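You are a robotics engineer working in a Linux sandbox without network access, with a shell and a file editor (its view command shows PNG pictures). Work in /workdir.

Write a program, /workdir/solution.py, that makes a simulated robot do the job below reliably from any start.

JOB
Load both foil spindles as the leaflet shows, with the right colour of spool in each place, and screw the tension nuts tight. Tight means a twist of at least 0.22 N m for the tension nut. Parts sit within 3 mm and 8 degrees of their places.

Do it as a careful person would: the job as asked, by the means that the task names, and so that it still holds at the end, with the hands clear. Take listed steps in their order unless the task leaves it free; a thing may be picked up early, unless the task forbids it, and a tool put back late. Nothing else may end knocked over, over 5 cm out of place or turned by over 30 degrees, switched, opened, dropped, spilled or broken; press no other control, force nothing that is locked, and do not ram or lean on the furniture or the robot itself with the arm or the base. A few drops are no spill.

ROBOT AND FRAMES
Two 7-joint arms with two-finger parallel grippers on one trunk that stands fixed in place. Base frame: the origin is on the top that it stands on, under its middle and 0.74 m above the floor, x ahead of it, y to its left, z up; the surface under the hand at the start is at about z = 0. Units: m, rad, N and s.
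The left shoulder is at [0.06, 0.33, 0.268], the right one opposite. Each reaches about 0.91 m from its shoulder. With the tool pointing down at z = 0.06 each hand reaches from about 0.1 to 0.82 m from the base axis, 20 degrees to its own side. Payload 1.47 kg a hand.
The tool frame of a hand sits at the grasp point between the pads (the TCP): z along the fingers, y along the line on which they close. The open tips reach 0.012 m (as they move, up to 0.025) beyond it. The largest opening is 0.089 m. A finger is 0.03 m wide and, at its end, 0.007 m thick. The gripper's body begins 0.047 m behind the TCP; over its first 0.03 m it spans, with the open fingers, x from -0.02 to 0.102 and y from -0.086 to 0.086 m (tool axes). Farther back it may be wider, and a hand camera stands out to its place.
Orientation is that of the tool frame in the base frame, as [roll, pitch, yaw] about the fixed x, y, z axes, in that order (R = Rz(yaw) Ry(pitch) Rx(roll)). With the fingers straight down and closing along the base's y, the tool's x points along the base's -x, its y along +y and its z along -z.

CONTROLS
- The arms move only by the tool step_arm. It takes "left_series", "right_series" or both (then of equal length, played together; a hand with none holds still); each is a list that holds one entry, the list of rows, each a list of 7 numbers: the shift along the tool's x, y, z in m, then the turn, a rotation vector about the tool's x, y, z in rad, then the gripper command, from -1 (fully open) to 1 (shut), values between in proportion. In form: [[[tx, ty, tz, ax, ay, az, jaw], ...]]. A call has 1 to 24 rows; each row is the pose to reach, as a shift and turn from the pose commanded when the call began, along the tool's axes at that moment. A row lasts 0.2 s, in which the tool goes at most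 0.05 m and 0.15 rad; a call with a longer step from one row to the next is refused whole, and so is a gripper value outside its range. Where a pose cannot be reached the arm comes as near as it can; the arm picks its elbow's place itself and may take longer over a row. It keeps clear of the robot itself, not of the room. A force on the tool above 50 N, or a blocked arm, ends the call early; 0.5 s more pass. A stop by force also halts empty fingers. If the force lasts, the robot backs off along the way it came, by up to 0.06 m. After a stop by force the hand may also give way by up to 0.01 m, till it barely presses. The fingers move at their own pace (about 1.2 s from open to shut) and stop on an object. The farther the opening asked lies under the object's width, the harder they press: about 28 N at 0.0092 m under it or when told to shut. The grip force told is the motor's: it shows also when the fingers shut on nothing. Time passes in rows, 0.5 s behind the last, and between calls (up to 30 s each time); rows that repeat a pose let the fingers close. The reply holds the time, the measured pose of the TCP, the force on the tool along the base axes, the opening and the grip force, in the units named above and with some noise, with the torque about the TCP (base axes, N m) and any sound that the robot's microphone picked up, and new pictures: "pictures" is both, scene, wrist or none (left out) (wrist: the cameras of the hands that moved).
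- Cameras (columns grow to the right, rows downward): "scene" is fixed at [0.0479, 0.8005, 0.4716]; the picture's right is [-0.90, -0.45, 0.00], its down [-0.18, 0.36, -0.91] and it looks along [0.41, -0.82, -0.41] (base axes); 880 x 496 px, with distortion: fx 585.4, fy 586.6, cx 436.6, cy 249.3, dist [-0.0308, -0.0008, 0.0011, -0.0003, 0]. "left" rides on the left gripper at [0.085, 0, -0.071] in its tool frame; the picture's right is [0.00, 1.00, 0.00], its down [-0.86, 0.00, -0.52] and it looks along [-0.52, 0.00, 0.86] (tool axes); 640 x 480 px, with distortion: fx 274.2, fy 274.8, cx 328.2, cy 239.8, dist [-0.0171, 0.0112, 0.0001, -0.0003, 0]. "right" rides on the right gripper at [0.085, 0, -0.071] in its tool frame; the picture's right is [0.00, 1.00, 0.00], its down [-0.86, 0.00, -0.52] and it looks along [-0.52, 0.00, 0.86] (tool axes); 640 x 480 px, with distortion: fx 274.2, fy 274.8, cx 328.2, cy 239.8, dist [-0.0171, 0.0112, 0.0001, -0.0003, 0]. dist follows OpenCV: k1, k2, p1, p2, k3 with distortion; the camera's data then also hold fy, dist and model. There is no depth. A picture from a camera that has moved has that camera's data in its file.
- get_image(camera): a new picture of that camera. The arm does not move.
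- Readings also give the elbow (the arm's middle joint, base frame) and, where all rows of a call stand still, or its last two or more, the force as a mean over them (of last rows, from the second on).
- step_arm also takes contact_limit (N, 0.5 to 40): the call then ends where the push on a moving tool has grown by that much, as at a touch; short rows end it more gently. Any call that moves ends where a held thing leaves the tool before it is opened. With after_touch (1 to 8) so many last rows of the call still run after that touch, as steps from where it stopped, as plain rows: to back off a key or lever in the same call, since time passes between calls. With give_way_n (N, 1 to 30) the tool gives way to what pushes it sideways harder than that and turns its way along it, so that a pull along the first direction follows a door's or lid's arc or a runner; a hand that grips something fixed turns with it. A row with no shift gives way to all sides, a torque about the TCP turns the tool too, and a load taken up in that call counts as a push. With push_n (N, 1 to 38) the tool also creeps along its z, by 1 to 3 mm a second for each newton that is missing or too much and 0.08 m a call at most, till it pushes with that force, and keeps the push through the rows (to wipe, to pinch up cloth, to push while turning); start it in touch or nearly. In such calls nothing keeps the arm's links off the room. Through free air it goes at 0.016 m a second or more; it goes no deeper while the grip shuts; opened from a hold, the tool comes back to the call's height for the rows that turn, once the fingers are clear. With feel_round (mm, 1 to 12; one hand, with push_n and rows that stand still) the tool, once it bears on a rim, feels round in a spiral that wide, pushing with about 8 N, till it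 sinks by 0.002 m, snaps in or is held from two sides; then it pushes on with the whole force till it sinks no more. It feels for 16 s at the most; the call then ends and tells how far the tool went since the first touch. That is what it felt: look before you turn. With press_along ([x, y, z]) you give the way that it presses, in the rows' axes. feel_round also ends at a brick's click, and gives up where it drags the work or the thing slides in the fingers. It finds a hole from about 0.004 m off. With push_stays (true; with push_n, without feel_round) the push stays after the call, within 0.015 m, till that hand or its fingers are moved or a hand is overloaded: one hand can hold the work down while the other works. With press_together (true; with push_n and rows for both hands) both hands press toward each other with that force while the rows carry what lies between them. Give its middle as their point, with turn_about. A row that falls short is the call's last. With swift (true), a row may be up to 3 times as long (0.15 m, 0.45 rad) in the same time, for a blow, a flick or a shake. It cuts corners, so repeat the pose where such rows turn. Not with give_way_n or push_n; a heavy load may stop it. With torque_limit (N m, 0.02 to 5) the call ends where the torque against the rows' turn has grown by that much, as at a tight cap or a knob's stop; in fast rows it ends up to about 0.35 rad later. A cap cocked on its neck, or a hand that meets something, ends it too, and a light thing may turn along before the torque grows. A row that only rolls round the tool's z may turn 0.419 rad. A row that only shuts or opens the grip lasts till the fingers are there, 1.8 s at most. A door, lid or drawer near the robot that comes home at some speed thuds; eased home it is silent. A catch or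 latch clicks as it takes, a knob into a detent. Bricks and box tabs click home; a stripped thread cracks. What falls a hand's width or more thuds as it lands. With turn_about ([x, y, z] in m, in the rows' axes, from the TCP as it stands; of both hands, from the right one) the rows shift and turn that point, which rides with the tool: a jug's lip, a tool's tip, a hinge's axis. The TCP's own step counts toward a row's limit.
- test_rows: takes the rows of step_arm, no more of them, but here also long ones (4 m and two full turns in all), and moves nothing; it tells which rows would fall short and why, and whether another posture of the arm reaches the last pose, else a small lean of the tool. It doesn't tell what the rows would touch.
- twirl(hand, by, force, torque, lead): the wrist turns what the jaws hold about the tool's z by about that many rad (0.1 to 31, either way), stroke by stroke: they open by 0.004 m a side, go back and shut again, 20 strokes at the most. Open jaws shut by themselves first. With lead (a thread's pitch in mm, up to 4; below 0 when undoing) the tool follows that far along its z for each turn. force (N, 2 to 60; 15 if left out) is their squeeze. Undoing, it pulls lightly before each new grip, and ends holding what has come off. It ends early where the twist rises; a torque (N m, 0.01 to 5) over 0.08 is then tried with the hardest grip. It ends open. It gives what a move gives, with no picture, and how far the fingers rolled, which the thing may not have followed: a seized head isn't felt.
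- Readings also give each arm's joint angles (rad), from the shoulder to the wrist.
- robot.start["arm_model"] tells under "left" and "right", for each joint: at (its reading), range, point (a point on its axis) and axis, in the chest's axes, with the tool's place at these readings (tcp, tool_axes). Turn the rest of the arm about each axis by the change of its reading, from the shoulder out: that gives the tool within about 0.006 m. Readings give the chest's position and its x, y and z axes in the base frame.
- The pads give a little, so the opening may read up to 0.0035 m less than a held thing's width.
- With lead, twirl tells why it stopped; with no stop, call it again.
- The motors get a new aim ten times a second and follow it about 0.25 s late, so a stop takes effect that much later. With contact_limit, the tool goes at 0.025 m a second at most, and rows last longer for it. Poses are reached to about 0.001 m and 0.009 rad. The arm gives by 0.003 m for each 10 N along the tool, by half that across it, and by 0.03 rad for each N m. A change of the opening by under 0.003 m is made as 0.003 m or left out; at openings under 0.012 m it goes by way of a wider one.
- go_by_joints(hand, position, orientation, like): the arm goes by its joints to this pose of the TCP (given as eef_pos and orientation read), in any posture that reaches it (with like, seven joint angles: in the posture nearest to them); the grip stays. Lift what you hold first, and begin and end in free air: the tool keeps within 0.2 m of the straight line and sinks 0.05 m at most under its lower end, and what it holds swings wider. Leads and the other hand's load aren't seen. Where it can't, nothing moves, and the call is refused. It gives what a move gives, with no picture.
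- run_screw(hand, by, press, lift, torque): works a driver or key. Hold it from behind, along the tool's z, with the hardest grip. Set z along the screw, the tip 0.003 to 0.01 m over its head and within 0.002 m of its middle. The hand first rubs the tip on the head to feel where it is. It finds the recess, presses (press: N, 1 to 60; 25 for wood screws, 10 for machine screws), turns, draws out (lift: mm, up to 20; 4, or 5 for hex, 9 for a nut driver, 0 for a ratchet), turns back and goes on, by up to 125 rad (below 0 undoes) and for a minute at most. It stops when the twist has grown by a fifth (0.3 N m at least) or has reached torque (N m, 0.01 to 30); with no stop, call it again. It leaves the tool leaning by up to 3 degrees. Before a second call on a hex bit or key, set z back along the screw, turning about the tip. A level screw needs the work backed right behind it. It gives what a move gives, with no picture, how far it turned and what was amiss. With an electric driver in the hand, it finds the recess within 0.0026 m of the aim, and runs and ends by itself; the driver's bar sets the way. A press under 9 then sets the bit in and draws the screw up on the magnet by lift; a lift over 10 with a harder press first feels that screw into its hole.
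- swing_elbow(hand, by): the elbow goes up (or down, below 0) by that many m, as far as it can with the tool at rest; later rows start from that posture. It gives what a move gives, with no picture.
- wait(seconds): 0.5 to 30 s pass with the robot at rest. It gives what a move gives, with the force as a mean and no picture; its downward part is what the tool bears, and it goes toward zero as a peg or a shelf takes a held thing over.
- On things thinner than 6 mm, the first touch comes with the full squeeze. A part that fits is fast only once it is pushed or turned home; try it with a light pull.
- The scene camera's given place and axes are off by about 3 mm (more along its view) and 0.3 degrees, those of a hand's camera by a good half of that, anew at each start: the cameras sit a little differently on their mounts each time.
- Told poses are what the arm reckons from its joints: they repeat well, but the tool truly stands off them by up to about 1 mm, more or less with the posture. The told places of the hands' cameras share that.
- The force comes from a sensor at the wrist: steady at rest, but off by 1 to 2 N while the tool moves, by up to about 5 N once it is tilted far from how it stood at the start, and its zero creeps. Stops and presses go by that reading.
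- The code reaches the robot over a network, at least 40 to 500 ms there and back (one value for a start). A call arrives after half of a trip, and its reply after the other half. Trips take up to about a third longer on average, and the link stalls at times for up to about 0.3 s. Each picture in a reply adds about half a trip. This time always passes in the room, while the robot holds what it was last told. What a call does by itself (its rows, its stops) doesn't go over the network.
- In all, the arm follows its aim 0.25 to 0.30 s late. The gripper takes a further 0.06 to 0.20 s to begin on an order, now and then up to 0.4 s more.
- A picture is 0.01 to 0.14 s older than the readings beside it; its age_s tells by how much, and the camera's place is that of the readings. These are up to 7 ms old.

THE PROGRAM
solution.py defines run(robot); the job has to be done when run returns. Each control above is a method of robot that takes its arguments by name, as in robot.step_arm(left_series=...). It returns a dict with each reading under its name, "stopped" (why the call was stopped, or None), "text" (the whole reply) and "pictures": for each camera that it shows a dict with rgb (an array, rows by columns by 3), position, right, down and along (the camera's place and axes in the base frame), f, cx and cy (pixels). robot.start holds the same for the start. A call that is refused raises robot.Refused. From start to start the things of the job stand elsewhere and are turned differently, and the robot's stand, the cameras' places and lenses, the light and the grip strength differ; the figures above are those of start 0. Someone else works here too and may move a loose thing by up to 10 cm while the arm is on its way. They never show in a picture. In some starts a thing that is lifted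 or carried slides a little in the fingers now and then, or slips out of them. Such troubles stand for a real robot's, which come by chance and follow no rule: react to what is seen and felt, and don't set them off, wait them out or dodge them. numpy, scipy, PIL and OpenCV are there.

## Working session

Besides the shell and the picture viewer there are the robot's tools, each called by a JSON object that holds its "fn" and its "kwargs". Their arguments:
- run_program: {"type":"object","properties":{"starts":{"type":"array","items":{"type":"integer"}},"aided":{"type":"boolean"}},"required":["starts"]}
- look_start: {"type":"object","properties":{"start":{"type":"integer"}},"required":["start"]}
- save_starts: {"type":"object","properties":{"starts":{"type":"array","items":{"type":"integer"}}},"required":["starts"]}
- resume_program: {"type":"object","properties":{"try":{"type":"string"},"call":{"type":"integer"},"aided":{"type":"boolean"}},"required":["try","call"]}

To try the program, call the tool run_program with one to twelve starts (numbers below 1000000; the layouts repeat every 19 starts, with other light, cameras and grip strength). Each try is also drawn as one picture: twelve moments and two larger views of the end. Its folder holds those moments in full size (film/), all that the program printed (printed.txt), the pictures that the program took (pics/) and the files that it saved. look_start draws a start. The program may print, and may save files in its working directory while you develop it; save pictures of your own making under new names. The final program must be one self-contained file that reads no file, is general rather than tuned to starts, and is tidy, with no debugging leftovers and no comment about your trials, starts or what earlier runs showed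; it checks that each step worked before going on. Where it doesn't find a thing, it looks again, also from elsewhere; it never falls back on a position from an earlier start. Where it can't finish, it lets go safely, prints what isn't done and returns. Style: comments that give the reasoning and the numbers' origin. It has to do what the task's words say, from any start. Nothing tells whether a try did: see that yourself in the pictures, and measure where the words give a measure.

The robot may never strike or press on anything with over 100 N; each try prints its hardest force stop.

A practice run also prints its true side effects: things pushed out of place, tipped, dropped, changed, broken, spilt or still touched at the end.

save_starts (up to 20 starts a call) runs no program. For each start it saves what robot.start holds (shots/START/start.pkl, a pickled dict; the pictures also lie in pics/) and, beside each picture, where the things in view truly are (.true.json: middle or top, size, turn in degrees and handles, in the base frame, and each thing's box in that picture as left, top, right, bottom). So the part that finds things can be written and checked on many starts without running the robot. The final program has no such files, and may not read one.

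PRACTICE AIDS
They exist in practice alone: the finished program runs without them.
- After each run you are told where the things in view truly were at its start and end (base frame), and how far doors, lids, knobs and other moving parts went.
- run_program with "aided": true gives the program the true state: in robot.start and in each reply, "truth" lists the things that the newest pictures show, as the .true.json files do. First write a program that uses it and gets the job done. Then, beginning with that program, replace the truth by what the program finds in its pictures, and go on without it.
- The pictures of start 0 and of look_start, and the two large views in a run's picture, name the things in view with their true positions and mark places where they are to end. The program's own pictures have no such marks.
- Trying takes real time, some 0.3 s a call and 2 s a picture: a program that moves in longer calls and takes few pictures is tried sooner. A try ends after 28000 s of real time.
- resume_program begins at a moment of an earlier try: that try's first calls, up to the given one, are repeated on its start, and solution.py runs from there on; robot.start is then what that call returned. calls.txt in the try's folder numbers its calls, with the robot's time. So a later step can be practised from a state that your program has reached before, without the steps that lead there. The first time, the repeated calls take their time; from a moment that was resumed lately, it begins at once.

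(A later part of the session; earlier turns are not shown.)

```bash
cd /workdir && cat src/35* src/40*
```

```text
# --------------------------------------------------------------------------------------
# Finding things in a picture
# --------------------------------------------------------------------------------------

SIGHT = 0.62        # beyond this distance the smallest part is under 11 pixels wide
FOUND = 0.38        # true fits score 0.43 and more, fits to clutter under 0.38
PRESENT = 0.2       # enough for a part right where it is expected; knurls blur its outline


class Table:
    """The table top, as the rectangle round all that has been seen of it."""

    def __init__(self):
        self.cells = lattice(-1, 1, -1, 1, 0.008)
        self.bare, self.seen = np.zeros((2, *self.cells.shape[:2]), int)    # counts of pictures
        self.box = Box(flat_pose(0, 0, 0), np.array([0.05, 0.05, 9]))

    def add(self, view):
        cells = self.cells.reshape(-1, 3)
        seen = view.shows(cells) & (unit(cells - view.camera.p)[:, 2] < -0.35)
        seen = seen.reshape(self.seen.shape)
        bare = np.uint8(seen & (pick_pixels(view.mask("table"), view.project(self.cells)) > 0.9))
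        # Specks, and the thin fringe where a wall takes on the table's colour, don't count.
        self.bare += cv2.morphologyEx(bare, cv2.MORPH_OPEN, np.ones((5, 5)))
        self.seen += seen
        count, labels, stats, _ = cv2.connectedComponentsWithStats(np.uint8(self.bare > 0.4 * self.seen))
        if count < 2:
            return
        top = labels == 1 + stats[1:, cv2.CC_STAT_AREA].argmax()
        rim = self.cells[top & (cv2.dilate(np.uint8(self.seen * ~top > 0), None) > 0)]

        def extent(points, yaw):
            return np.sort(flat_pose(0, 0, yaw).into(points)[:, :2], 0)[[4, -5]]

        def on_sides(yaw):
            local = flat_pose(0, 0, yaw).into(rim)[:, None, :2]
            return np.exp(-((local - extent(rim, yaw)) / 0.01) ** 2).sum()

        yaw = max(np.radians(np.arange(-45, 45, 0.5)), key=on_sides) if len(rim) > 20 else 0.0
        low, high = extent(self.cells[top], yaw)
        middle = flat_pose(0, 0, yaw) @ flat_pose(*(low + high) / 2, 0)
        self.box = Box(middle, np.r_[(high - low) / 2, 9])

    def places(self, pitch, beyond=0.0, z=0.0):
        """A grid of points over the table."""
        x, y, _ = self.box.half + beyond
        return self.box.pose.out(lattice(-x, x, -y, y, pitch, z))

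    def walls(self, feet):
        """Each edge of the table is taken for a wall, except the one that the robot stands
        at: there the elbows may go 0.45 m behind the mast. The shoulders have room to turn."""
        feet = self.box.pose.into(feet)[:, :2]
        sides = np.array([np.minimum(-self.box.half[:2], feet.min(0) - 0.16),
                          np.maximum(self.box.half[:2], feet.max(0) + 0.16)])
        mast = self.box.pose.into(np.zeros(3))[:2]
        end, axis = np.unravel_index(np.abs(sides - mast).argmin(), (2, 2))
        sides[end, axis] = mast[axis] + (0.45 if end else -0.45)
        return Walls(self.box.pose @ flat_pose(*sides.mean(0), 0), np.r_[np.ptp(sides, axis=0) / 2, 9])


def locate(view, shape, hiders=()):
    """Find the stand or the leaflet. Each has a teal rectangle, whose long side is level:
    every teal blob of about its size is tried for it, both ways round. The shape's
    coloured patches must all show, which also tells its front from its back."""
    count, labels, stats, _ = cv2.connectedComponentsWithStats(
        cv2.morphologyEx(np.uint8(view.mask("teal")), cv2.MORPH_OPEN, None))
    matches = [Match(None)]
    for label in 1 + np.flatnonzero(stats[1:, cv2.CC_STAT_AREA] > 300):
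        blob = view.on_plane(np.argwhere(labels == label)[::3, ::-1], shape.TEAL_MIDDLE[2])
        (x, y), (long, short), angle = cv2.minAreaRect(np.float32(blob[:, :2]))
        if not 0.8 < max(long, short) / shape.TEAL_LENGTH < 1.6:
            continue
        for yaw in np.radians(angle + 90 * (short > long) + np.array([0, 180])):
            pose = flat_pose(x, y, yaw) @ flat_pose(*-shape.TEAL_MIDDLE[:2], 0)
            match = fit(view, shape, pose, on_table(0.02, 0.08), hiders)
            shares = [view.share(match.pose.out(patch.reshape(-1, 3)), *colours, hiders=hiders)
                      for patch, colours in shape.PATCHES]
            if match.score > FOUND and min(shares) > 0.1:
                matches.append(match)
    return max(matches, key=lambda match: match.evidence)


def fit_part(view, kind, pose, ways, hiders=(), pull=0.03):
    """Fit a part, and lower its score where too little of it has the right colour."""
    match = fit(view, kind, pose, ways, hiders, pull)
    skin = kind.skin[kind.in_sight(match.pose.into(view.camera.p), kind.skin)]
    match.score *= min(1.0, view.share(match.pose.out(skin), *kind.colours, hiders=hiders) / 0.4)
    return match


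def colour_spots(view, kind, table, hiders):
    """Places on the table where a part-sized patch has this kind's colour."""
    pitch, colours, height = 0.004, kind.colours, 0.7 * kind.height
    if kind is SILVER:      # its side mirrors the table; only its top and brown core stand out
        colours, height = (*colours, "cork"), kind.height
    cells = table.places(pitch, z=height)
    mask = pick_pixels(view.mask(*colours), view.project(cells))
    size = kind.radius / pitch
    spots = cv2.GaussianBlur(mask, (0, 0), 0.7 * size) - cv2.GaussianBlur(mask, (0, 0), 1.6 * size)
    peaks = cells[(spots > 0.13) & (spots == cv2.dilate(spots, np.ones((int(size) * 2 + 1,) * 2)))]
    return peaks[view.shows(peaks, hiders) & (table.box.distance(peaks) < -0.005)
                 & (norm(peaks - view.camera.p) < SIGHT)]


def find_parts(view, kind, table, hiders, ground, tumbled):
    """The parts of a kind that a picture shows. Parts stand on either end, unless they have
    `tumbled`: then each side is tried too, every 30 degrees round. `ground` gives the
    height of what lies under a place."""
    found = []
    for spot in colour_spots(view, kind, table, hiders):
        spot, matches = view.on_plane(view.project(spot), ground(spot) + spot[2])[0], []
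        for tilt in kind.rests():
            lying = not upright(tilt)
            place = np.r_[spot[:2], ground(spot) + kind.depth(tilt)]
            for heading in HEADINGS[:12 if kind.two_way else 24:2] if lying else [0]:
                if tumbled or not lying:
                    matches.append(fit_part(view, kind, Pose(place, attitude(heading, tilt)),
                                            on_table(0.012, 0.3 * lying), hiders))
        best = max(matches, key=lambda match: match.evidence)
        if best.score > FOUND and best.seen > 0.75:
            found.append(Part(kind, best.pose, best.evidence))
    return found


class Room:
    """What is known about the table and the things on it."""

    def __init__(self):
        self.table = Table()
        self.fixtures = {Stand: Match(None), Leaflet: Match(None)}
        self.loose = []
        self.stacks = ([], [])      # the parts that sit rightly on each spindle
        self.tumbled = set()        # kinds of which one may have fallen over
        self.unread = []            # pictures not yet searched for parts

    @property
    def stand(self):
        return self.fixtures[Stand].pose

    @property
    def furnished(self):
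        return all(match.pose for match in self.fixtures.values())

    def foot(self, spindle):
        return self.stand.out(Stand.FEET[spindle])

    def spindle_at(self, point):
        return next((i for i in (0, 1) if norm((point - self.foot(i))[:2]) < 0.012), None)

    def ground(self, point):
        return Stand.TOP * (np.abs(self.stand.into(point)[:2]) < Stand.HALF).all()

    def spindles(self, but=None):
        """Solids for the spindles and what they carry."""
        return [solid for i in (0, 1) if i != but and self.stand for solid in (
            Rod(self.foot(i), self.foot(i) + Stand.TIP * UP, Stand.SHAFT),
            *(part.solid for part in self.stacks[i]))]

    def leaflet(self):
        return [Leaflet.solid(pose) for pose in [self.fixtures[Leaflet].pose] if pose]

    def obstacles(self, work=None):
        """All solids, except those at the point where the hand is to work."""
        spindle = None if work is None else self.spindle_at(work)
        plate = [Box(self.stand, (*Stand.HALF, Stand.TOP))] if self.stand and spindle is None else []
        return [*plate, *self.leaflet(), *self.spindles(but=spindle),
                *(part.solid for part in self.loose if work is None or norm(part.pose.p - work) > 0.01)]

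    def measure_stand(self, view):
        """Fit the plate near its known place. Tells whether the picture shows it there."""
        hiders = [*self.leaflet(), *self.spindles(), *(part.solid for part in self.loose)]
        match = fit(view, Stand, self.stand, on_table(0.008, 0.03), hiders)
        if match.score <= FOUND:
            self.set_stand(Match(self.stand))   # any later sight of it counts more than this
        elif match.seen > 0.25:
            self.set_stand(match)
        return match.score > FOUND

    def set_stand(self, match):
        for part in [*self.stacks[0], *self.stacks[1]]:
            part.pose = match.pose @ self.stand.inverse() @ part.pose
        self.fixtures[Stand] = match

    def survey(self, view):
        """Learn about the table, the stand and the leaflet from a picture. A fixture takes
        the place that the best picture gave, unless it now plainly stands elsewhere."""
        self.table.add(view)
        for shape, known in self.fixtures.items():
            match = locate(view, shape)
            if match.evidence > known.evidence or (
                    match.evidence > 0.5 * known.evidence and norm(match.pose.p - known.pose.p) > 0.01):
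                self.set_stand(match) if shape is Stand else self.fixtures.update({shape: match})

    def note(self, seen):
        """Take in newly seen parts. Two can't be in one place: the better evidence wins,
        the newer a bit sooner."""
        for part in seen:
            rivals = [other for other in self.loose if norm((other.pose.p - part.pose.p)[:2])
                      < 0.7 * (other.kind.radius + part.kind.radius)]
            if all(part.evidence > other.evidence * (1 if other in seen else 0.75) for other in rivals):
                self.loose = [other for other in self.loose if other not in rivals] + [part]

    def watch(self, view):
        """Bring the loose parts up to date. This waits until the leaflet is known, since
        the parts drawn on it look much like the real ones."""
        self.unread.append(view)
        while self.furnished and self.unread:
            view, hiders = self.unread.pop(0), self.leaflet() + self.spindles()
            self.loose = [part for part in self.loose if not self.gone(view, part, hiders)]
            self.note([part for kind in KINDS for part in
                       find_parts(view, kind, self.table, hiders, self.ground, kind in self.tumbled)])

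    def find_again(self, view, kind, place):
        """The part that a close picture shows in this place and this way round, or None.
        What was known of it no longer counts, since somebody may have moved it."""
        self.loose = [part for part in self.loose if norm(part.pose.p - place.p) > 0.01]
        ways = on_table(0.012, 0.2 * (abs(place.R[2, 2]) < 0.99))
        match = max((fit(view, kind, Pose(place.p, R), ways, self.leaflet() + self.spindles())
                     for R in (place.R, place.R * [1, -1, -1])), key=lambda match: match.evidence)
        if match.score > PRESENT:
            self.note([Part(kind, match.pose, match.evidence)])
        self.watch(view)
        for part in self.loose:
            agree = part.pose.R[:, 2] @ place.R[:, 2]
            if part.kind is kind and norm(part.pose.p - place.p) < 0.015 and (
                    abs(agree) if kind.two_way else agree) > 0.9:
                part.pose = Pose(part.pose.p, turn_onto(place.R[:, 2], np.sign(agree) * part.pose.R[:, 2]) @ place.R)
                return part
        return None

    @staticmethod
    def gone(view, part, hiders):
        skin = part.pose.out(part.kind.skin)
        return view.shows(skin, hiders).mean() > 0.7 and view.share(skin, "table", hiders=hiders) > 0.8


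# --------------------------------------------------------------------------------------
# The arm: kinematics, shape, and finding a free way
# --------------------------------------------------------------------------------------

MAX_OPENING = 0.089
PAD_HALF = 0.015          # half of a finger's width
JOINT_SPARE = 0.08        # near a joint's end the controller swings the elbow far out
TRAVEL_GAP = 0.024        # the hand's least clearance on a way by joints

# The robot's own camera mast (foot, bracket, pole, head), measured in pictures.
MAST = (Rod((0, 0, 0), (0, 0, 0.085), 0.052),
        Box(flat_pose(-0.02, 0, 0, 0.103), (0.096, 0.036, 0.023)),
        Rod((0, 0, 0.1), (-0.165, 0, 0.72), 0.022),
        Box(flat_pose(-0.16, 0, 0, 0.79), (0.08, 0.09, 0.09)))

# Balls that cover the links: (link, x, y, z, radius), from the shoulder with all joints
# at zero. The housings of shoulder and elbow bulge sideways, so they get pairs.
LINK_BALLS = np.array([
    *[(1, 0, side * 0.05, z, r) for side in (-1, 1) for z, r in ((0, 0.075), (0.09, 0.062))],
    (1, 0, 0, 0.19, 0.062), *[(2, 0.052, side * 0.05, 0.293, 0.068) for side in (-1, 1)],
    (3, -0.02, 0, 0.36, 0.095), (3, -0.025, 0, 0.43, 0.055), (4, -0.025, 0, 0.48, 0.05),
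    (4, -0.025, -0.03, 0.52, 0.05), (4, -0.025, -0.065, 0.57, 0.045),
    (4, -0.025, -0.06, 0.635, 0.052), (5, -0.03, 0, 0.635, 0.052),
    (5, -0.101, 0, 0.625, 0.05), (5, -0.101, 0, 0.665, 0.045), (5, -0.101, 0, 0.70, 0.043)])
UPPER_ARM, FOREARM, WRIST = range(5), (8, 9), 10    # which of these balls cover what


def fingertip(opening):
    """How far the tips reach past the TCP. The fingers swing on 55 mm links, which gives
    the stated 12 mm when open and 25 mm at most."""
    out = 0.0355 - (MAX_OPENING - opening) / 2
    return np.sqrt(0.055 ** 2 - out ** 2) - 0.030


def hand_balls(opening):
    """Balls (x, y, z, radius) in the tool frame that trace the hand at this opening.
    Sizes in mm, from the data sheet and from side views of the hand."""
    half, tip = opening / 2 / MM, fingertip(opening) / MM
    balls = []
    for side in (-1, 1):
        for x in (-12, 0, 12):
            balls += [(x, side * (half + 3.5), tip - back, 4) for back in (3.5, 10)]
        for x in (-9, 9):
            balls += [(x, side * (half + 7), tip - back, 8.5) for back in (20, 32, 44)]
        balls += [(0, side * (half + 22), tip - 52, 12), (0, side * (48 + 0.6 * half), tip - 70, 14)]
        balls += [(-46, side * 9, z, 14) for z in (-90, -108)]            # plug box
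        balls += [(x, side * 6, z, 9.5)                                   # camera
                  for x, z in ((83, -80), (94, -74), (88, -88), (99, -82))]
    for z, r in ((-67, 26), (-90, 31), (-115, 35), (-140, 39)):           # body
        balls += [(0, y * (56 - r), z, r) for y in (-1, 0, 1)]
    balls += [(x, y, -51, 6) for x in (-18, 22) for y in (-25, 0, 25)]    # its lower edges
    balls += [(0, y, -163, 15) for y in (-42, 42)]                        # wrist socket
    balls += [(40 + 10 * i, 0, -118.5 + 6.3 * i, 7) for i in range(5)]    # camera's stalk
    return np.array(balls) * MM


class Chain:
    """Kinematics of one arm, for whole arrays of postures at once."""

    def __init__(self, model, chest):
        self.limits = np.array(model["range"]).T + [[JOINT_SPARE], [-JOINT_SPARE]]
        self.limits[0, 1] = -1.0    # farther back, the upper arm nears the robot's own frame
        self.points = chest.out(model["point"])
        self.axes = unit(model["axis"]) @ chest.R.T
        self.tool = Pose(chest.out(model["tcp"]),
                         turn(turn_vector(chest.R @ np.transpose(model["tool_axes"]))))
        # Restate the model with all joints at zero, where every axis lies along y or z.
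        R, t = self.links(-np.array(model["at"]))
        self.points = np.einsum("ijk,ik->ij", R, self.points) + t
        self.axes = np.round(np.einsum("ijk,ik->ij", R, self.axes))
        self.tool = Pose(R[6] @ self.tool.p + t[6], R[6] @ self.tool.R)
        self.shoulder = self.points[0]
        foot = self.shoulder * [1, 1, 0]     # the column, and the plugs behind its foot:
        self.column = (Rod(foot, self.shoulder, 0.066),
                       Box(flat_pose(foot[0] - 0.08, foot[1], 0), (0.04, 0.03, 0.055)))

    def links(self, q):
        """Rotation and shift of each of the seven links."""
        R, t, turns, shifts = np.eye(3), np.zeros(3), [], []
        for i, (point, axis) in enumerate(zip(self.points, self.axes)):
            pivot = R @ point + t
            R = R @ turns_about(axis, q[..., i])
            t = pivot - R @ point
            turns.append(R)
            shifts.append(t)
        return np.stack(turns, -3), np.stack(shifts, -2)

    def pose(self, q):
        R, t = self.links(q)
        return Pose(R[..., 6, :, :] @ self.tool.p + t[..., 6, :], R[..., 6, :, :] @ self.tool.R)

    def balls(self, q, hand):
        """Centres and radii of the link balls followed by the given tool-frame balls."""
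        R, t = self.links(q)
        link = LINK_BALLS[:, 0].astype(int)
        arm = np.einsum("nbij,bj->nbi", R[:, link], LINK_BALLS[:, 1:4] + self.shoulder)
        tool = self.tool.out(hand[:, :3]) @ R[:, 6].transpose(0, 2, 1) + t[:, 6, None]
        return np.concatenate([arm + t[:, link], tool], 1), np.r_[LINK_BALLS[:, 4], hand[:, 3]]

    def hiders(self, q):
        """Rods for what the upper arm, the forearm and the hand hide from a camera."""
        R, t = self.links(q)
        joints = [R[i] @ self.points[i] + t[i] for i in (0, 3, 5)] + [self.pose(q).p]
        return [Rod(a, b, 0.06) for a, b in zip(joints, joints[1:])]

    def within_limits(self, q):
        return ((q > self.limits[0]) & (q < self.limits[1])).all(-1)

    def postures(self, pose):
        """All postures that reach a pose, in closed form. The last joint's angle is the
        free choice: it fixes the wrist point, whose distance from the shoulder fixes the
        elbow's angle, and the rest follows with two branches each at wrist and shoulder."""
        def bearing(v):
            return np.arctan2(v[..., 0], v[..., 2])

        upper, fore = self.points[3] - self.shoulder, self.points[4] - self.points[3]
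        q7 = np.arange(*self.limits[:, 6], 0.06)
        R6 = pose.R @ self.tool.R.T @ turns_about(self.axes[6], -q7)
        home = self.shoulder - pose.p + R6 @ (self.tool.p - self.points[4])
        home6 = np.einsum("nji,nj->ni", R6, home)
        sign, found = self.axes[0, 2], []
        with np.errstate(invalid="ignore"):
            bend = (norm(home) ** 2 - upper @ upper - fore @ fore) / (2 * norm(upper) * norm(fore))
            q4 = np.arccos(bend) + bearing(upper) - bearing(fore)
            home4 = -turns_about(self.axes[3], -q4) @ upper - fore
            roll = np.arcsin(-sign * home6[:, 1] / home4[:, 0])
            for q5 in (roll, np.pi - roll):
                home5 = np.einsum("nij,nj->ni", turns_about(self.axes[4], -q5), home4)
                q6 = bearing(home5) - bearing(home6)
                R3 = (R6 @ turns_about(self.axes[5], -q6) @ turns_about(self.axes[4], -q5)
                      @ turns_about(self.axes[3], -q4))
                for s in (1, -1):
                    q1 = sign * np.arctan2(s * R3[:, 1, 2], s * R3[:, 0, 2])
                    q3 = sign * np.arctan2(s * R3[:, 2, 1], -s * R3[:, 2, 0])
                    found.append(np.c_[q1, s * np.arccos(R3[:, 2, 2]), q3, q4, q5, q6, q7])
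            q = wrap(np.concatenate(found))
            return q[self.within_limits(q)]

    def motion(self, q):
        """The tool's poses, and how each joint shifts and turns it there (the Jacobian)."""
        R, t = self.links(q)
        tool = Pose(R[:, 6] @ self.tool.p + t[:, 6], R[:, 6] @ self.tool.R)
        axes = np.einsum("nijk,ik->nij", R, self.axes)
        pivots = np.einsum("nijk,ik->nij", R, self.points) + t
        return tool, np.concatenate([np.cross(axes, tool.p[:, None] - pivots), axes], 2)

    def agility(self, q):
        """About 0.05 in an easy posture, and 0 in a singular one (the manipulability)."""
        J = self.motion(q)[1]
        return np.sqrt(np.abs(np.linalg.det(J.transpose(0, 2, 1) @ J)))

    def follow(self, q, p, R):
        """Postures after a short straight move to the poses (p, R). The controller moves
        the joints as little as it can, so least-norm steps predict it. Also tells where
        that works without a joint's end or a near-singular swing."""
        start = q
        for _ in range(3):
            tool, J = self.motion(q)
            miss = np.c_[p - tool.p, turn_vector(R @ tool.R.transpose(0, 2, 1))]
            gram = J.transpose(0, 2, 1) @ J + 1e-5 * np.eye(6)
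            q = q + (J @ np.linalg.solve(gram, miss[..., None]))[..., 0]
        return q, (norm(miss) < 2 * MM) & self.within_limits(q) & (np.abs(q - start).max(1) < 0.3)

    def awkwardness(self, q):
        """A cost that favours a raised elbow, joints far from their ends, and agility."""
        R, t = self.links(q)
        elbow = R[:, 2] @ self.points[3] + t[:, 2]
        spare = np.minimum(q - self.limits[0], self.limits[1] - q)
        return (8 * np.maximum(0.5 - elbow[:, 2], 0) + 0.5 * q[:, 2] ** 2 + 0.1 * q[:, 4] ** 2
                + 3 * np.maximum(0.3 - spare, 0).sum(1) + 2 * np.maximum(1 - self.agility(q) / 0.02, 0))


@dataclass
class Space:
    """The room that one arm has."""
    chain: Chain
    hand: np.ndarray        # balls in the tool frame
    solids: list            # of the room
    trunk: list             # the robot's own fixed solids
    other_arm: tuple        # centres and radii of its balls
    floor: float            # how high the tool should stay on its way

    def gaps(self, q):
        """The gap round each ball in each posture. The links get 15 mm less than they
        have, since their place is only predicted; the table counts only for what lies
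        behind the fingers, whose height is always set on purpose."""
        centres, radii = self.chain.balls(q, self.hand)
        links = len(LINK_BALLS)
        gap = np.min([solid.distance(centres) for solid in self.solids], 0)
        behind = np.r_[np.ones(links, bool), self.hand[:, 2] < -0.03]
        gap[:, behind] = np.minimum(gap[:, behind], centres[:, behind, 2])
        # The controller refuses to come near the robot itself, so only half of such a gap counts.
        far, far_radii = self.other_arm
        squared = norm(centres)[..., None] ** 2 + norm(far) ** 2 - 2 * centres @ far.T
        robot = [(np.sqrt(np.abs(squared)) - far_radii).min(-1), *(solid.distance(centres) for solid in self.trunk)]
        gap = np.minimum(gap, (np.min(robot, 0) + radii) / 2)
        # Wrist and hand can meet their own column and upper arm, the hand also its forearm.
        outer, tool = centres[:, WRIST:], centres[:, links:]
        gap[:, WRIST:] = np.min([gap[:, WRIST:], *(solid.distance(outer) for solid in self.chain.column),
                                 *(norm(outer - centres[:, i, None]) - radii[i] for i in UPPER_ARM)], 0)
        gap[:, links:] = np.min([gap[:, links:], *(norm(tool - centres[:, i, None]) - radii[i] for i in FOREARM)], 0)
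        gap[:, :links] -= 0.015
        return gap - radii

    def clearance(self, q):
        return self.gaps(q).min(1)

    def sweep(self, q, paths):
        """Follow a tool path (poses to go straight through) from each posture, in 20 mm
        steps. Gives the least clearance on each, or -1 where the arm can't follow."""
        corners = np.array([[pose.p for pose in path] for path in paths]).swapaxes(0, 1)
        R, least = np.array([path[0].R for path in paths]), np.inf
        steps = [np.linspace(a, b, int(norm(b - a).max() / 0.02) + 2)[1:] for a, b in zip(corners, corners[1:])]
        for p in np.concatenate([corners[:1], *steps]):
            q, fine = self.chain.follow(q, p, R)
            least = np.where(fine, np.minimum(least, self.clearance(q)), -1)
        return least

    def roll_room(self, q, sense, sink=0.0):
        """How far the tool can roll about its z from each posture, once lowered by `sink`.
        The whole arm takes part in a roll, and the camera swings round with it."""
        tool, room, free = self.chain.pose(q), np.zeros(len(q)), np.ones(len(q), bool)
        for angle in np.arange(0, 6, 0.2):
            q, fine = self.chain.follow(q, tool.p - sink * UP, tool.R @ turn(sense * angle * UP))
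            free &= (fine & (self.clearance(q) > 5 * MM)) | (angle == 0)
            room[free] = angle
        return room

    def options(self, paths, now, need, enough):
        """Ways to run one of these tool paths, as (cost, index of the path, posture at its
        start), best first. Clearance must be `need`, and is rewarded up to `enough`."""
        index, postures, costs = [], [], []
        for i, path in enumerate(paths):
            q = self.chain.postures(path[0])
            cost = self.chain.awkwardness(q) + 0.25 * np.abs(q - now).max(1)
            for _ in range(4):      # the best few postures that really differ
                if len(q) == 0 or cost.min() > 5:
                    break
                best = q[cost.argmin()]
                index.append(i)
                postures.append(best)
                costs.append(cost.min())
                other = np.abs(q - best).max(1) > 0.6
                q, cost = q[other], cost[other]
        if not index:
            return []
        least = self.sweep(np.array(postures), [paths[i] for i in index])
        costs = np.array(costs) + 3 * np.maximum(enough - least, 0) / (enough - need)
        return [(costs[k], index[k], postures[k]) for k in np.argsort(costs) if least[k] >= need]

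    def route(self, start, goal, rng):
        """Postures to pass through from start to goal: straight in joint space where that
        is free, else by two random trees that grow toward each other (RRT-connect)."""
        ends = np.array([start, goal])
        end_gaps = np.minimum(self.gaps(ends) - 2 * MM, TRAVEL_GAP / 2)
        floor = min(self.chain.pose(ends).p[:, 2].min() - 0.01, self.floor)
        # go_by_joints finds no way across a singular posture.
        agility = min(0.8 * self.chain.agility(ends).min(), 0.009)

        def allowed(q):
            # An end may lie closer to something than TRAVEL_GAP; the demand rises from there.
            away = np.abs(q[:, None] - ends).max(2, keepdims=True)
            demand = np.minimum((end_gaps + 0.05 * away).min(1), TRAVEL_GAP)
            demand[:, :len(LINK_BALLS)] = np.minimum(end_gaps.min(0), 0)[:len(LINK_BALLS)]
            return ((self.chain.pose(q).p[:, 2] > floor) & (self.chain.agility(q) > agility)
                    & (self.gaps(q) >= demand).all(1))

        def free(a, b):
            q = np.linspace(a, b, int(np.abs(b - a).max() / 0.04) + 5)
            return allowed(q[4::8]).all() and allowed(q).all()

        def trace(tree, k):
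            return [] if k is None else trace(tree, tree[k][1]) + [tree[k][0]]

        def grow(tree, aim):
            """Add a branch from the nearest node toward the aim; tells how far it got."""
            k = int(np.argmin([norm((node - aim) * [2, 2, 1.5, 1.5, 1, 1, 0.5]) for node, _ in tree]))
            for share in (1, 0.5, 0.2):
                end = tree[k][0] + share * (aim - tree[k][0])
                if free(tree[k][0], end):
                    tree.append((end, k))
                    return share
            return 0

        def tighten(way):
            """Drop each corner, or else draw it toward its neighbours as far as it goes."""
            for _ in range(2):
                for k in range(len(way) - 2, 0, -1):
                    before, corner, after = way[k - 1:k + 2]
                    if free(before, after):
                        del way[k]
                        continue
                    along = np.clip((corner - before) @ unit(after - before) / norm(after - before), 0, 1)
                    slack = before + along * (after - before) - corner
                    way[k] = next((q for q in corner + np.outer((0.7, 0.4, 0.2), slack)
                                   if free(before, q) and free(q, after)), corner)
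            return way[1:]

        if free(start, goal):
            return [goal]
        trees = [[(start, None)], [(goal, None)]]
        for boldness in np.minimum(np.arange(0.15, 3, 0.15), 1):
            # Draw near the direct way, ever wider, with a bias that lifts the hand.
            aims = start + np.clip(rng.uniform(-0.1, 1.1, (100, 1)), 0, 1) * (goal - start)
            aims += boldness * rng.normal([0, -0.4, 0, -0.3, 0, 0, 0], [0.2, 0.4, 0.4, 0.8, 0.7, 0.7, 0.7], aims.shape)
            aims = np.clip(aims, *self.chain.limits)
            for aim, (tree, facing) in product(aims[allowed(aims)][:20], (trees, trees[::-1])):
                if grow(tree, aim) and grow(facing, tree[-1][0]) == 1:
                    return tighten(trace(trees[0], -1) + trace(trees[1], -1)[-2::-1])
        return None

    def legs(self, a, b, longest):
        """Split a straight way in joint space until each piece keeps well inside what
        go_by_joints allows (0.2 m off the straight line, 0.05 m under the lower end)."""
        p = self.chain.pose(np.linspace(a, b, 11)).p
        bulge = norm(p - np.linspace(p[0], p[-1], 11)).max()
        if bulge < 0.12 and p[:, 2].min() > p[[0, -1], 2].min() - 0.03 and np.abs(b - a).max() < longest:
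            return [b]
        return self.legs(a, (a + b) / 2, longest) + self.legs((a + b) / 2, b, longest)
```

```bash
cd /workdir && cat src/50* src/55*
```

```text
# --------------------------------------------------------------------------------------
# Driving an arm
# --------------------------------------------------------------------------------------

class Trouble(Exception):
    """A step did not work; the caller looks again and decides what to try next."""


class Arm:
    """One arm: its latest readings, and moves given as poses in the base frame."""

    def __init__(self, robot, side):
        self.robot, self.side, self.reply = robot, side, robot.start
        chest = Pose(np.array(self.reply["chest position"]), np.transpose(self.reply["chest axes"]))
        self.chain = Chain(self.reply["arm_model"][side], chest)
        self.aim = self.pose            # rows count from the pose last commanded
        self.opening = MAX_OPENING      # the opening last commanded
        self.held = None                # the part in the hand, with its pose in the tool frame
        self.mounts = []                # measurements of the camera's pose in the tool frame
        self.table_tone = None          # how the table looks to this camera

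    def read(self, name):
        return np.array(self.reply[f"{self.side}_{name}"], float)

    @property
    def pose(self):
        return Pose(self.read("eef_pos"),
                    Rotation.from_euler("xyz", self.read("orientation")).as_matrix())

    @property
    def joints(self):
        return self.read("joint angles")

    @property
    def width(self):
        return float(self.read("gripper_width"))

    def grips(self, kind):
        """Whether the opening fits this kind; it may read 3.5 mm less, as the pads give."""
        return -4 * MM < self.width - 2 * kind.radius < 2 * MM

    def view(self, hiders):
        """The picture in the last reply, or else a new one, taken at rest."""
        if self.side not in (self.reply.get("pictures") or {}):
            self.move(rest=1, pictures="wrist")
        picture, tool = self.reply["pictures"][self.side], self.pose
        told = View(picture)
        if not self.mounts:
            fingers = np.median(pick_pixels(told.tones, told.project(tool.out(Fingers.FACES))[None])[0], 0)
            self.table_tone = told.common_tone(told.common_tone(fingers + TABLE_OVER_FINGERS, 0.05), 0.04)
        # The told place of the camera is about 2 mm off, too much for a 1 mm fit. The open
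        # fingers show where it truly sits on the hand.
        if self.width > MAX_OPENING - MM or not self.mounts:
            fingers = fit(told, Fingers, tool, freedom(0.005 * tool.R.T), pull=0.01)
            self.mounts.append(fingers.pose.inverse() @ told.camera)
        return View(picture, tool @ self.mount, Fingers.hiders(tool, self.width) + hiders, self.table_tone)

    @property
    def mount(self):
        return Pose(np.median([mount.p for mount in self.mounts], 0),
                    Rotation.from_matrix([mount.R for mount in self.mounts]).mean().as_matrix())

    def move(self, *targets, step=0.04, swing=0.13, rest=0, **options):
        """Go straight through the target poses, `step` metres and `swing` radians a row at
        most, and stand still for `rest` rows. Tells whether it got there unstopped."""
        poses, at = [], self.aim
        for target in targets:
            count = int(max(norm(target.p - at.p) / step,
                            norm(turn_vector(at.R.T @ target.R)) / swing)) + 1
            poses += [at.toward(target, k / count) for k in range(1, count + 1)]
            at = target
        poses += [at] * rest
        for first in range(0, len(poses), 24):
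            rows = [(*self.aim.into(pose.p), *turn_vector(self.aim.R.T @ pose.R), self.opening)
                    for pose in poses[first:first + 24]]
            if not self.play(rows, **options):
                return False
        return True

    def play(self, rows, **options):
        """Run rows of a shift, a turn and an opening. Tells whether they ran unstopped."""
        series = [[*map(float, row[:6]), float(1 - 2 * row[6] / MAX_OPENING)] for row in rows]
        self.reply = self.robot.step_arm(**{f"{self.side}_series": [series]}, **options)
        stopped, end = self.reply["stopped"], self.aim @ Pose(np.array(rows[-1][:3]), turn(rows[-1][3:6]))
        if not stopped and "push_n" not in options:
            self.aim, self.opening = end, rows[-1][6]
        elif stopped and "on the row's line" in stopped:
            way = unit(end.p - self.aim.p)
            self.aim = self.aim.shifted(way * (way @ (self.pose.p - self.aim.p)))
        else:
            self.aim = self.pose
        return not stopped

    def roll(self, angle, rate=0.4, lead=0.0, then=None, **options):
        """Roll about the tool's z, going ahead by `lead` a turn, and `then` set the opening."""
        angles = np.linspace(0, angle, int(abs(angle) / rate) + 2)[1:]
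        rows = [(0, 0, lead * a / (2 * np.pi), 0, 0, a, self.opening) for a in angles]
        return self.play(rows if then is None else [*rows, (*rows[-1][:6], then)], **options)

    def settle(self, target):
        """Come down to a pose from just above it. The joints' friction leaves the tool up to
        1 mm aside, so the last step makes up for that."""
        self.move(target.shifted(0.009 * UP), target.shifted(0.003 * UP), rest=1)
        self.move(target.shifted((self.aim.p - self.pose.p) * [1, 1, 0]))

    def set_opening(self, opening, **options):
        self.opening = opening
        self.move(rest=1, **options)

    def go_to_height(self, z, **options):
        return self.move(self.aim.shifted((z - self.aim.p[2]) * UP), **options)

    def go(self, q):
        """Go to a posture by joints. Tells whether the robot set out."""
        target = self.chain.pose(q)
        try:
            self.reply = self.robot.go_by_joints(
                hand=self.side, position=target.p.tolist(), like=q.tolist(),
                orientation=Rotation.from_matrix(target.R).as_euler("xyz").tolist())
        except self.robot.Refused:
            return False
        self.aim = self.pose if self.reply["stopped"] else target
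        return True


# --------------------------------------------------------------------------------------
# Ways to hold a part
# --------------------------------------------------------------------------------------

# The fingers always close level, across a part's rim. The hand may lean: then a spindle
# passes in front of the gripper's body, and a part can be led much farther down it. Beyond
# -45 degrees the camera would meet the table, beyond 62 the plug box.
LEANS = np.radians([40, 0, 58, 20, 49, -30, -43])
LEAN_RANGE = np.radians([-45, 62])
SLACK = 0.018       # the fingers open this much wider than the part


def end_tilt(slant, tilt):
    """A hold keeps its `slant`, the sum of the hand's lean and the part's tilt toward the
    same heading. Gives the sign of a tilt at which the hand's lean is usable, or None."""
    usable = [t for t in (tilt, -tilt) if LEAN_RANGE[0] < wrap(slant - t) < LEAN_RANGE[1]]
    return min(usable, key=lambda t: abs(wrap(slant - t)), default=None)


def slant_of(held):
    return np.arctan2(held.pose.R[0, 2], -held.pose.R[2, 2])


def design_hold(kind, slant, tilts):
    """The part in the tool frame, placed so that the pads cover its rim well (18 mm of it
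    are enough) and no deeper than that needs, while their corners stay 1.5 mm over
    whatever bears the part at each of the tilts."""
    R, tip = np.diag([1, -1, -1]) @ turn([0, slant, 0]), fingertip(2 * kind.radius)
    middles = lattice(-0.04, 0.04, 0, 0.05, 0.5 * MM).reshape(-1, 3)[:, [0, 2, 1]]
    rim = middles[:, None] + np.linspace(*kind.rim, 20)[:, None] * R[:, 2]
    inside = np.minimum(PAD_HALF - MM - np.abs(rim[..., 0]), tip - rim[..., 2])
    covered = np.clip(inside / (4 * MM), 0, 1).mean(1) * np.ptp(kind.rim)
    merit = np.minimum(covered, 0.018) + 0.03 * middles[:, 2] - 0.005 * np.abs(middles[:, 0])
    for tilt in tilts:
        up = R @ attitude(0, tilt)[2]
        corner = tip * up[2] - PAD_HALF * abs(up[0]) - middles @ up
        bearing = (kind.rim * np.cos(tilt)).min() if upright(tilt) else -kind.depth(tilt)
        merit[corner < bearing + 1.5 * MM] = -1
    return Part(kind, Pose(middles[merit.argmax()], R))


def ways_to_take(part, tilt):
    """Holds with which a part can be taken as it lies and brought to this tilt, each with
    the poses of the part's frame that fit the hold; a standing part has one per heading."""
    x, y, _ = part.pose.R[:, 2]
    forms = [(HEADINGS, part.tilt)]
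    if not upright(part.tilt):
        forms = [([np.arctan2(y, x)], part.tilt), ([np.arctan2(-y, -x)], -part.tilt)]
        forms += [(heading, start + np.pi) for heading, start in forms if part.kind.two_way]
    for lean, (headings, start) in product(LEANS, forms):
        end = end_tilt(lean + start, tilt)
        if end is not None:
            yield (design_hold(part.kind, lean + start, (start, end)),
                   [Pose(part.pose.p, attitude(heading, start)) for heading in headings])


def ways_to_leave(held, point, tilt):
    """The poses in which a held part can be left at this point with this tilt."""
    end = end_tilt(slant_of(held), tilt)
    return [] if end is None else [Pose(point, attitude(heading, end)) for heading in HEADINGS]


def lowest_on_spindle(held, place):
    """How low the middle of a part can be led before the hand nears the spindle's tip."""
    balls = hand_balls(2 * held.kind.radius)
    centres = (place @ held.pose.inverse()).out(balls[:, :3]) - place.p
    reach = balls[:, 3] + 6 * MM
    over = (norm(centres[:, :2]) < reach + Stand.SHAFT) & (balls[:, 2] < -0.05)    # not the fingers
    return Stand.TIP - (centres[:, 2] - reach)[over].min(initial=1.0)
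```

```bash
cd /workdir && sed -n 1,300p src/60_job.py
```

```text
# --------------------------------------------------------------------------------------
# The job
# --------------------------------------------------------------------------------------

# The leaflet's steps: what goes on the left and the right spindle, seen from the stand's
# front, and its tilt. The lower end cones point their hubs up, the upper ones down.
LEAFLET = ((DISC, DISC, 0), (CONE, CONE, 0), (GOLD, BLUE, 0), (DOUBLE, DOUBLE, 0),
           (RED, SILVER, 0), (CONE, CONE, np.pi), (SPRING, SPRING, 0), (NUT, NUT, 0))

HOVER = 0.06            # from this high the camera shows a part clear of the fingers
OVER_TIP = 0.015        # a part that has slid in the fingers still clears the spindle
LONGEST_FALL = 0.025    # a part may slide down the last bit of its spindle by itself
SEAT_TOLERANCE = 0.0025     # the arm is good to 1 mm, and so is the part's place in the hand
TOUCH = 5               # newtons: well over the 2 N by which the force is off in a move
PUSH = 8                # enough to slide a part over the chamfers that centre it
LOOKOUT = 0.34          # the tool's height for a survey; the leaflet's top is at 0.27
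TRIES = 12              # per part; a move by somebody else or a set-down each cost one

NUT_START = 0.171       # the height of a nut's middle when it is set on its stud
PITCH, NUT_TURNS = 0.00125, 6       # an M8 thread, and the turns from there to the spring
NUT_HOME = NUT_START - NUT_TURNS * PITCH
NUT_SLACK = 0.011       # between strokes the fingers open this much wider than the nut
LIGHT_GRIP = 0.0045     # shutting to this much under its width squeezes with about 12 N
# Torques in N m. The knurls make the reading peak about a quarter over the steady twist, so
# TIGHT proves the 0.22 asked for. A last stroke adds what the fingers can give, up to FIRM.
STIFF, TIGHT, FIRM = 0.15, 0.3, 0.5
# For turning, the hand is upright over the nut, with the fingertips just past its head.
NUT_HOLD = Part(NUT, Pose((fingertip(2 * NUT.radius) - 0.005) * UP, np.diag([1.0, -1, -1])))


@dataclass
class Seat:
    """The place of one part: its spindle, its tilt and the height of its middle."""
    kind: Kind
    spindle: int
    tilt: float
    height: float

    def __str__(self):
        return f"{self.kind.name} on the {('left', 'right')[self.spindle]} spindle"


def seats():
    """All places in the leaflet's order. Rims bear on rims, and hubs vanish in the spools."""
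    tops = [Stand.TOP, Stand.TOP]
    for *kinds, tilt in LEAFLET:
        for spindle, kind in enumerate(kinds):
            low, high = np.sort(kind.rim * np.cos(tilt))
            yield Seat(kind, spindle, tilt, NUT_START if kind is NUT else tops[spindle] - low)
            tops[spindle] += high - low


@dataclass
class Approach:
    """A way for an arm to come straight down to a place: `held` is the part in the tool
    frame, `place` its pose in the room, and `posture` the arm's at the top."""
    cost: float
    arm: Arm
    held: Part
    place: Pose
    posture: np.ndarray


COST = attrgetter("cost")


class Job:
    def __init__(self, robot):
        self.robot, self.room = robot, Room()
        self.arms = [Arm(robot, side) for side in HANDS]
        self.rng = np.random.default_rng(0)
        self.parking = {}       # where each arm waits while the other works
        self.tried = []         # the postures from which the present step has been tried
        self.last_seen = None   # where the part for the present step was last

    # ---- Getting about ----

    def other(self, arm):
        return self.arms[arm is self.arms[0]]

    def space(self, arm, hand, work=None, other_at=None):
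        """The room for an arm. The other arm is taken to be parked unless told otherwise."""
        other = self.other(arm)
        centres, radii = other.chain.balls((self.parking[other] if other_at is None else other_at)[None],
                                           hand_balls(MAX_OPENING)[::3])
        solids = [self.room.table.walls([each.chain.shoulder for each in self.arms]), *self.room.obstacles(work)]
        return Space(arm.chain, hand, solids, [*MAST, *other.chain.column], (centres[0], radii),
                     floor=0.08 if self.room.furnished else LOOKOUT)

    def present_space(self, arm):
        hand = hand_balls(arm.width)
        if arm.held:
            hand = np.r_[hand, [[*arm.held.pose.p, np.hypot(arm.held.kind.radius, arm.held.kind.height / 2)]]]
        return self.space(arm, hand, other_at=self.other(arm).joints)

    def travel(self, arm, goal):
        """Go to a posture on a free way. Where the robot refuses a leg or ends it in another
        posture, the rest is planned anew, in shorter legs."""
        longest = 2.5
        for _ in range(5):
            space = self.present_space(arm)
            way = space.route(arm.joints, goal, self.rng)
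            if way is None:
                raise Trouble(f"no free way for the {arm.side} arm")
            for q in [q for a, b in zip([arm.joints, *way], way) for q in space.legs(a, b, longest)]:
                before = arm.joints
                went = arm.go(q)
                self.check_grip(arm)
                if went and arm.reply["stopped"]:
                    why = arm.reply["stopped"]
                    arm.go(before)
                    raise Trouble(why)
                if not went or np.abs(arm.joints - q).max() > 0.5:
                    longest = max(0.6 * np.abs(q - before).max(), 0.2)
                    break
            else:
                return
        raise Trouble(f"the {arm.side} arm did not reach its posture")

    def park(self, arm):
        if np.abs(arm.joints - self.parking[arm]).max() > 0.2:
            self.travel(arm, self.parking[arm])

    def choose_parking(self, arm):
        """A folded posture with the fingers down, as far as can be from the stand and the
        other arm. It must crowd no wall, and should leave room for a hand over each spindle."""
        q = np.array([[q1, q2, 0, q4, 0, np.pi - q2 - q4, 0] for q1, q2, q4 in product(
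            np.linspace(-1.6, 1.6, 17), (0, -0.3, -0.55, -0.8), np.linspace(1.3, 2.3, 5))])
        space = self.space(arm, hand_balls(MAX_OPENING), other_at=np.zeros(7))
        (centres, radii), tools = arm.chain.balls(q, space.hand), arm.chain.pose(q).p
        aside = np.min([Rod(foot, foot + 0.5 * UP, 0).distance(centres) - radii
                        for foot in self.room.stand.out(Stand.FEET)], (0, 2))
        away = norm(tools - self.room.stand.p) + norm(tools - self.other(arm).chain.shoulder)
        return q[np.argmax(100 * np.minimum(space.clearance(q), 0.02) + 20 * np.minimum(aside, 0.13)
                           + away - 2 * norm(tools - arm.chain.shoulder) - 9 * (tools[:, 2] < 0.25))]

    # ---- Looking ----

    def hiders(self, arm):
        other = self.other(arm)
        return [*MAST, *arm.chain.column, *other.chain.column, *other.chain.hiders(other.joints)]

    def look(self, arm):
        """A picture from the hand, which also tells how a held part sits in the fingers."""
        view, held = arm.view(self.hiders(arm)), arm.held
        if held:
            # Its depth and tilt are known best from where it stood, so the picture only
            # corrects what lies across the line of sight, unless it fits clearly better
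            # with the part slid along the pads or turned between them.
            pose, (x, y, z) = arm.pose @ held.pose, arm.pose.R.T
            across = unit(np.cross(y, pose.p - view.camera.p))
            match = fit(view, held.kind, pose, freedom([0.002 * across, 0.0007 * y]))
            for slide, swing in ((0.004, 0.07), (0.012, 0.35)):
                slid = fit(view, held.kind, pose, freedom([slide * x, 0.0007 * y, slide * z], [swing * y]))
                match = slid if slid.score > match.score + 0.1 else match
            if match.score > PRESENT:
                held.pose = arm.pose.inverse() @ match.pose
            view.hiders.append(Part(held.kind, arm.pose @ held.pose).solid)
        return view

    def survey_from(self, arm):
        view = self.look(arm)
        self.room.survey(view)
        self.room.watch(view)
        return view

    def lookouts(self, arm, places, worth):
        """Postures high over the table, each with the worth of what its camera would show."""
        space, shoulder = self.present_space(arm), arm.chain.shoulder
        for _ in range(50):
            spot = shoulder + self.rng.uniform(0.2, 0.62) * level(self.rng.uniform(-np.pi, np.pi))
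            tool = Pose(np.r_[spot[:2], LOOKOUT], tool_axes(self.rng.choice(HEADINGS), self.rng.uniform(0, 0.7)))
            q = arm.chain.postures(tool)
            if len(q):
                effort = arm.chain.awkwardness(q) + 0.4 * np.abs(q - arm.joints).max(1)
                q = q[effort.argmin()]
                if space.clearance(q[None])[0] > 0.012:
                    view = View(self.robot.start["pictures"][arm.side], tool @ arm.mount,
                                Fingers.hiders(tool, arm.width) + self.hiders(arm))
                    yield worth[self.shown(view, places)].sum() / (3 + effort.min()), arm, q

    def shown(self, view, places):
        return view.shows(places, self.room.leaflet()) & (norm(places - view.camera.p) < SIGHT - 0.04)

    def search(self, done, near=None, views=()):
        """Look from ever new places until `done`. Each is chosen to show as much as it can of
        what has been seen least, above all near a given point."""
        views = list(views)
        for _ in range(12):
            if done(views):
                return
            places = self.room.table.places(0.03, beyond=0.03).reshape(-1, 3)
            worth = 0.25 ** sum((self.shown(view, places) for view in views), np.zeros(len(places)))
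            if near is not None:
                worth *= np.exp(-norm((places - near)[:, :2]) / 0.2)
            choices = [choice for arm in self.arms for choice in self.lookouts(arm, places, worth)]
            for _, arm, q in sorted(choices, key=lambda choice: -choice[0])[:4]:
                if self.present_space(arm).route(arm.joints, q, self.rng):
                    self.travel(arm, q)
                    views.append(self.survey_from(arm))
                    break

    def first_survey(self):
        """Find the table, the stand, the leaflet and all sixteen parts."""
        def done(views):
            parts = [part.kind for part in self.room.loose]
            return len(views) >= 6 and all(parts.count(kind) >= wanted.count(kind) for kind in KINDS)

        wanted = [seat.kind for seat in seats()]
        self.search(done, views=[self.survey_from(arm) for arm in self.arms])
        if not self.room.furnished:
            raise Trouble("the stand or the leaflet was not found")
        self.parking = {arm: self.choose_parking(arm) for arm in self.arms}

    # ---- Planning ----

    def path(self, held, place):
        """The poses of the tool on its way to a place, and how far the part has yet to go
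        from the last. That is straight down; a spindle is first looked at past the part."""
        tool, kind = place @ held.pose.inverse(), held.kind
        if self.room.spindle_at(place.p) is None:
            return (tool.shifted(HOVER * UP), tool), 0.0
        top = tool.shifted(max(Stand.TIP + OVER_TIP + kind.height / 2 - place.p[2], 0.025) * UP)
        fall = max(lowest_on_spindle(held, place) - place.p[2], 0.0)
        # The more the hand leans, the farther ahead the part hides what lies under it.
        back = (kind.radius + 0.005 + 0.02 * tool.R[2, 0]) * np.cross(tool.R[:, 1], UP)
        return (top.shifted(back), top, tool.shifted(fall * UP)), fall

    def work_space(self, arm, held, place):
        return self.space(arm, hand_balls(2 * held.kind.radius + SLACK), work=place.p)

    def ways_down(self, arm, held, places, paths, now):
        """The approaches to these places, best first. A second try should differ from the first."""
        options = self.work_space(arm, held, places[0]).options(paths, now, need=0.004, enough=0.016)
        return sorted((Approach(cost + 2 * sum(np.abs(q - old).max() < 0.5 for old in self.tried),
                                arm, held, places[index], q) for cost, index, q in options), key=COST)

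    def approach(self, arm, held, places, now, longest_fall=0.0):
        """The best way down to one of these places, or None."""
        if not places:
            return None
        paths, falls = zip(*(self.path(held, place) for place in places))
        for best in self.ways_down(arm, held, places, paths, now) if falls[0] <= longest_fall else ():
            best.cost += 20 * falls[0]
            return best
        return None

    def approach_seat(self, arm, held, seat, now):
        point = self.room.foot(seat.spindle) + seat.height * UP
        return self.approach(arm, held, ways_to_leave(held, point, seat.tilt), now, LONGEST_FALL)

    def free_spots(self):
        """Places on the table that both arms reach well and with room around, best first."""
        spots = self.room.table.places(0.02, beyond=-0.08).reshape(-1, 3)
        trunk = [*MAST, *(arm.chain.column[0] for arm in self.arms)]
        to_things, to_trunk = (np.min([solid.distance(spots + z * UP) for solid in solids for z in (0, 0.1, 0.2)], 0)
                               for solids in (self.room.obstacles(), trunk))
        stretch = np.max([norm(spots - arm.chain.shoulder * [1, 1, 0]) for arm in self.arms], 0)
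        merit = 3 * np.minimum(to_things, 0.08) + np.minimum(to_trunk, 0.2) - np.maximum(stretch, 0.5)
        for _ in range(10):
            spot = spots[merit.argmax()]
            merit[norm(spots - spot) < 0.07] = -9
            yield spot

    def approach_table(self, arm, held, tilt, now, seat=None):
        """The best way to set a part down, or None. Given its seat, the way on counts too."""
        best = None
        for spot in self.free_spots():
            found = self.approach(arm, held, ways_to_leave(held, spot + held.kind.depth(tilt) * UP, tilt), now)
            if found and seat and (not best or found.cost < best.cost):
                onward = self.pick_for_seat([Part(held.kind, found.place)], seat)
                found.cost += onward.cost / 2 if onward else 9
            best = min(filter(None, (best, found)), key=COST, default=None)
            if best and best.cost < 2.5:
                break
        return best

    @staticmethod
    def tilts_toward(seat):
        return sorted(seat.kind.rests(), key=lambda tilt: abs(tilt - seat.tilt))

    def best_pick(self, parts, tilt, onward):
        """The best way to take one of the parts such that `onward` finds a way to leave it."""
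        best = None
        for part in parts:
            for held, places in ways_to_take(part, tilt):
                for arm in self.arms:
                    pick = self.approach(arm, held, places, arm.joints)
                    put = pick and (not best or pick.cost < best.cost) and onward(arm, held, pick.posture)
                    if put and (not best or pick.cost + put.cost < best.cost):
                        best, pick.cost = pick, pick.cost + put.cost
                if best and best.cost < 1.5:    # easy postures with full clearance
                    return best
        return best

    def pick_for_seat(self, parts, seat):
        return self.best_pick(parts, seat.tilt, lambda arm, held, q: self.approach_seat(arm, held, seat, q))

    def plan_pick(self, parts, seat):
        """Take a part so that it can go straight to its seat; failing that, so that it can
```

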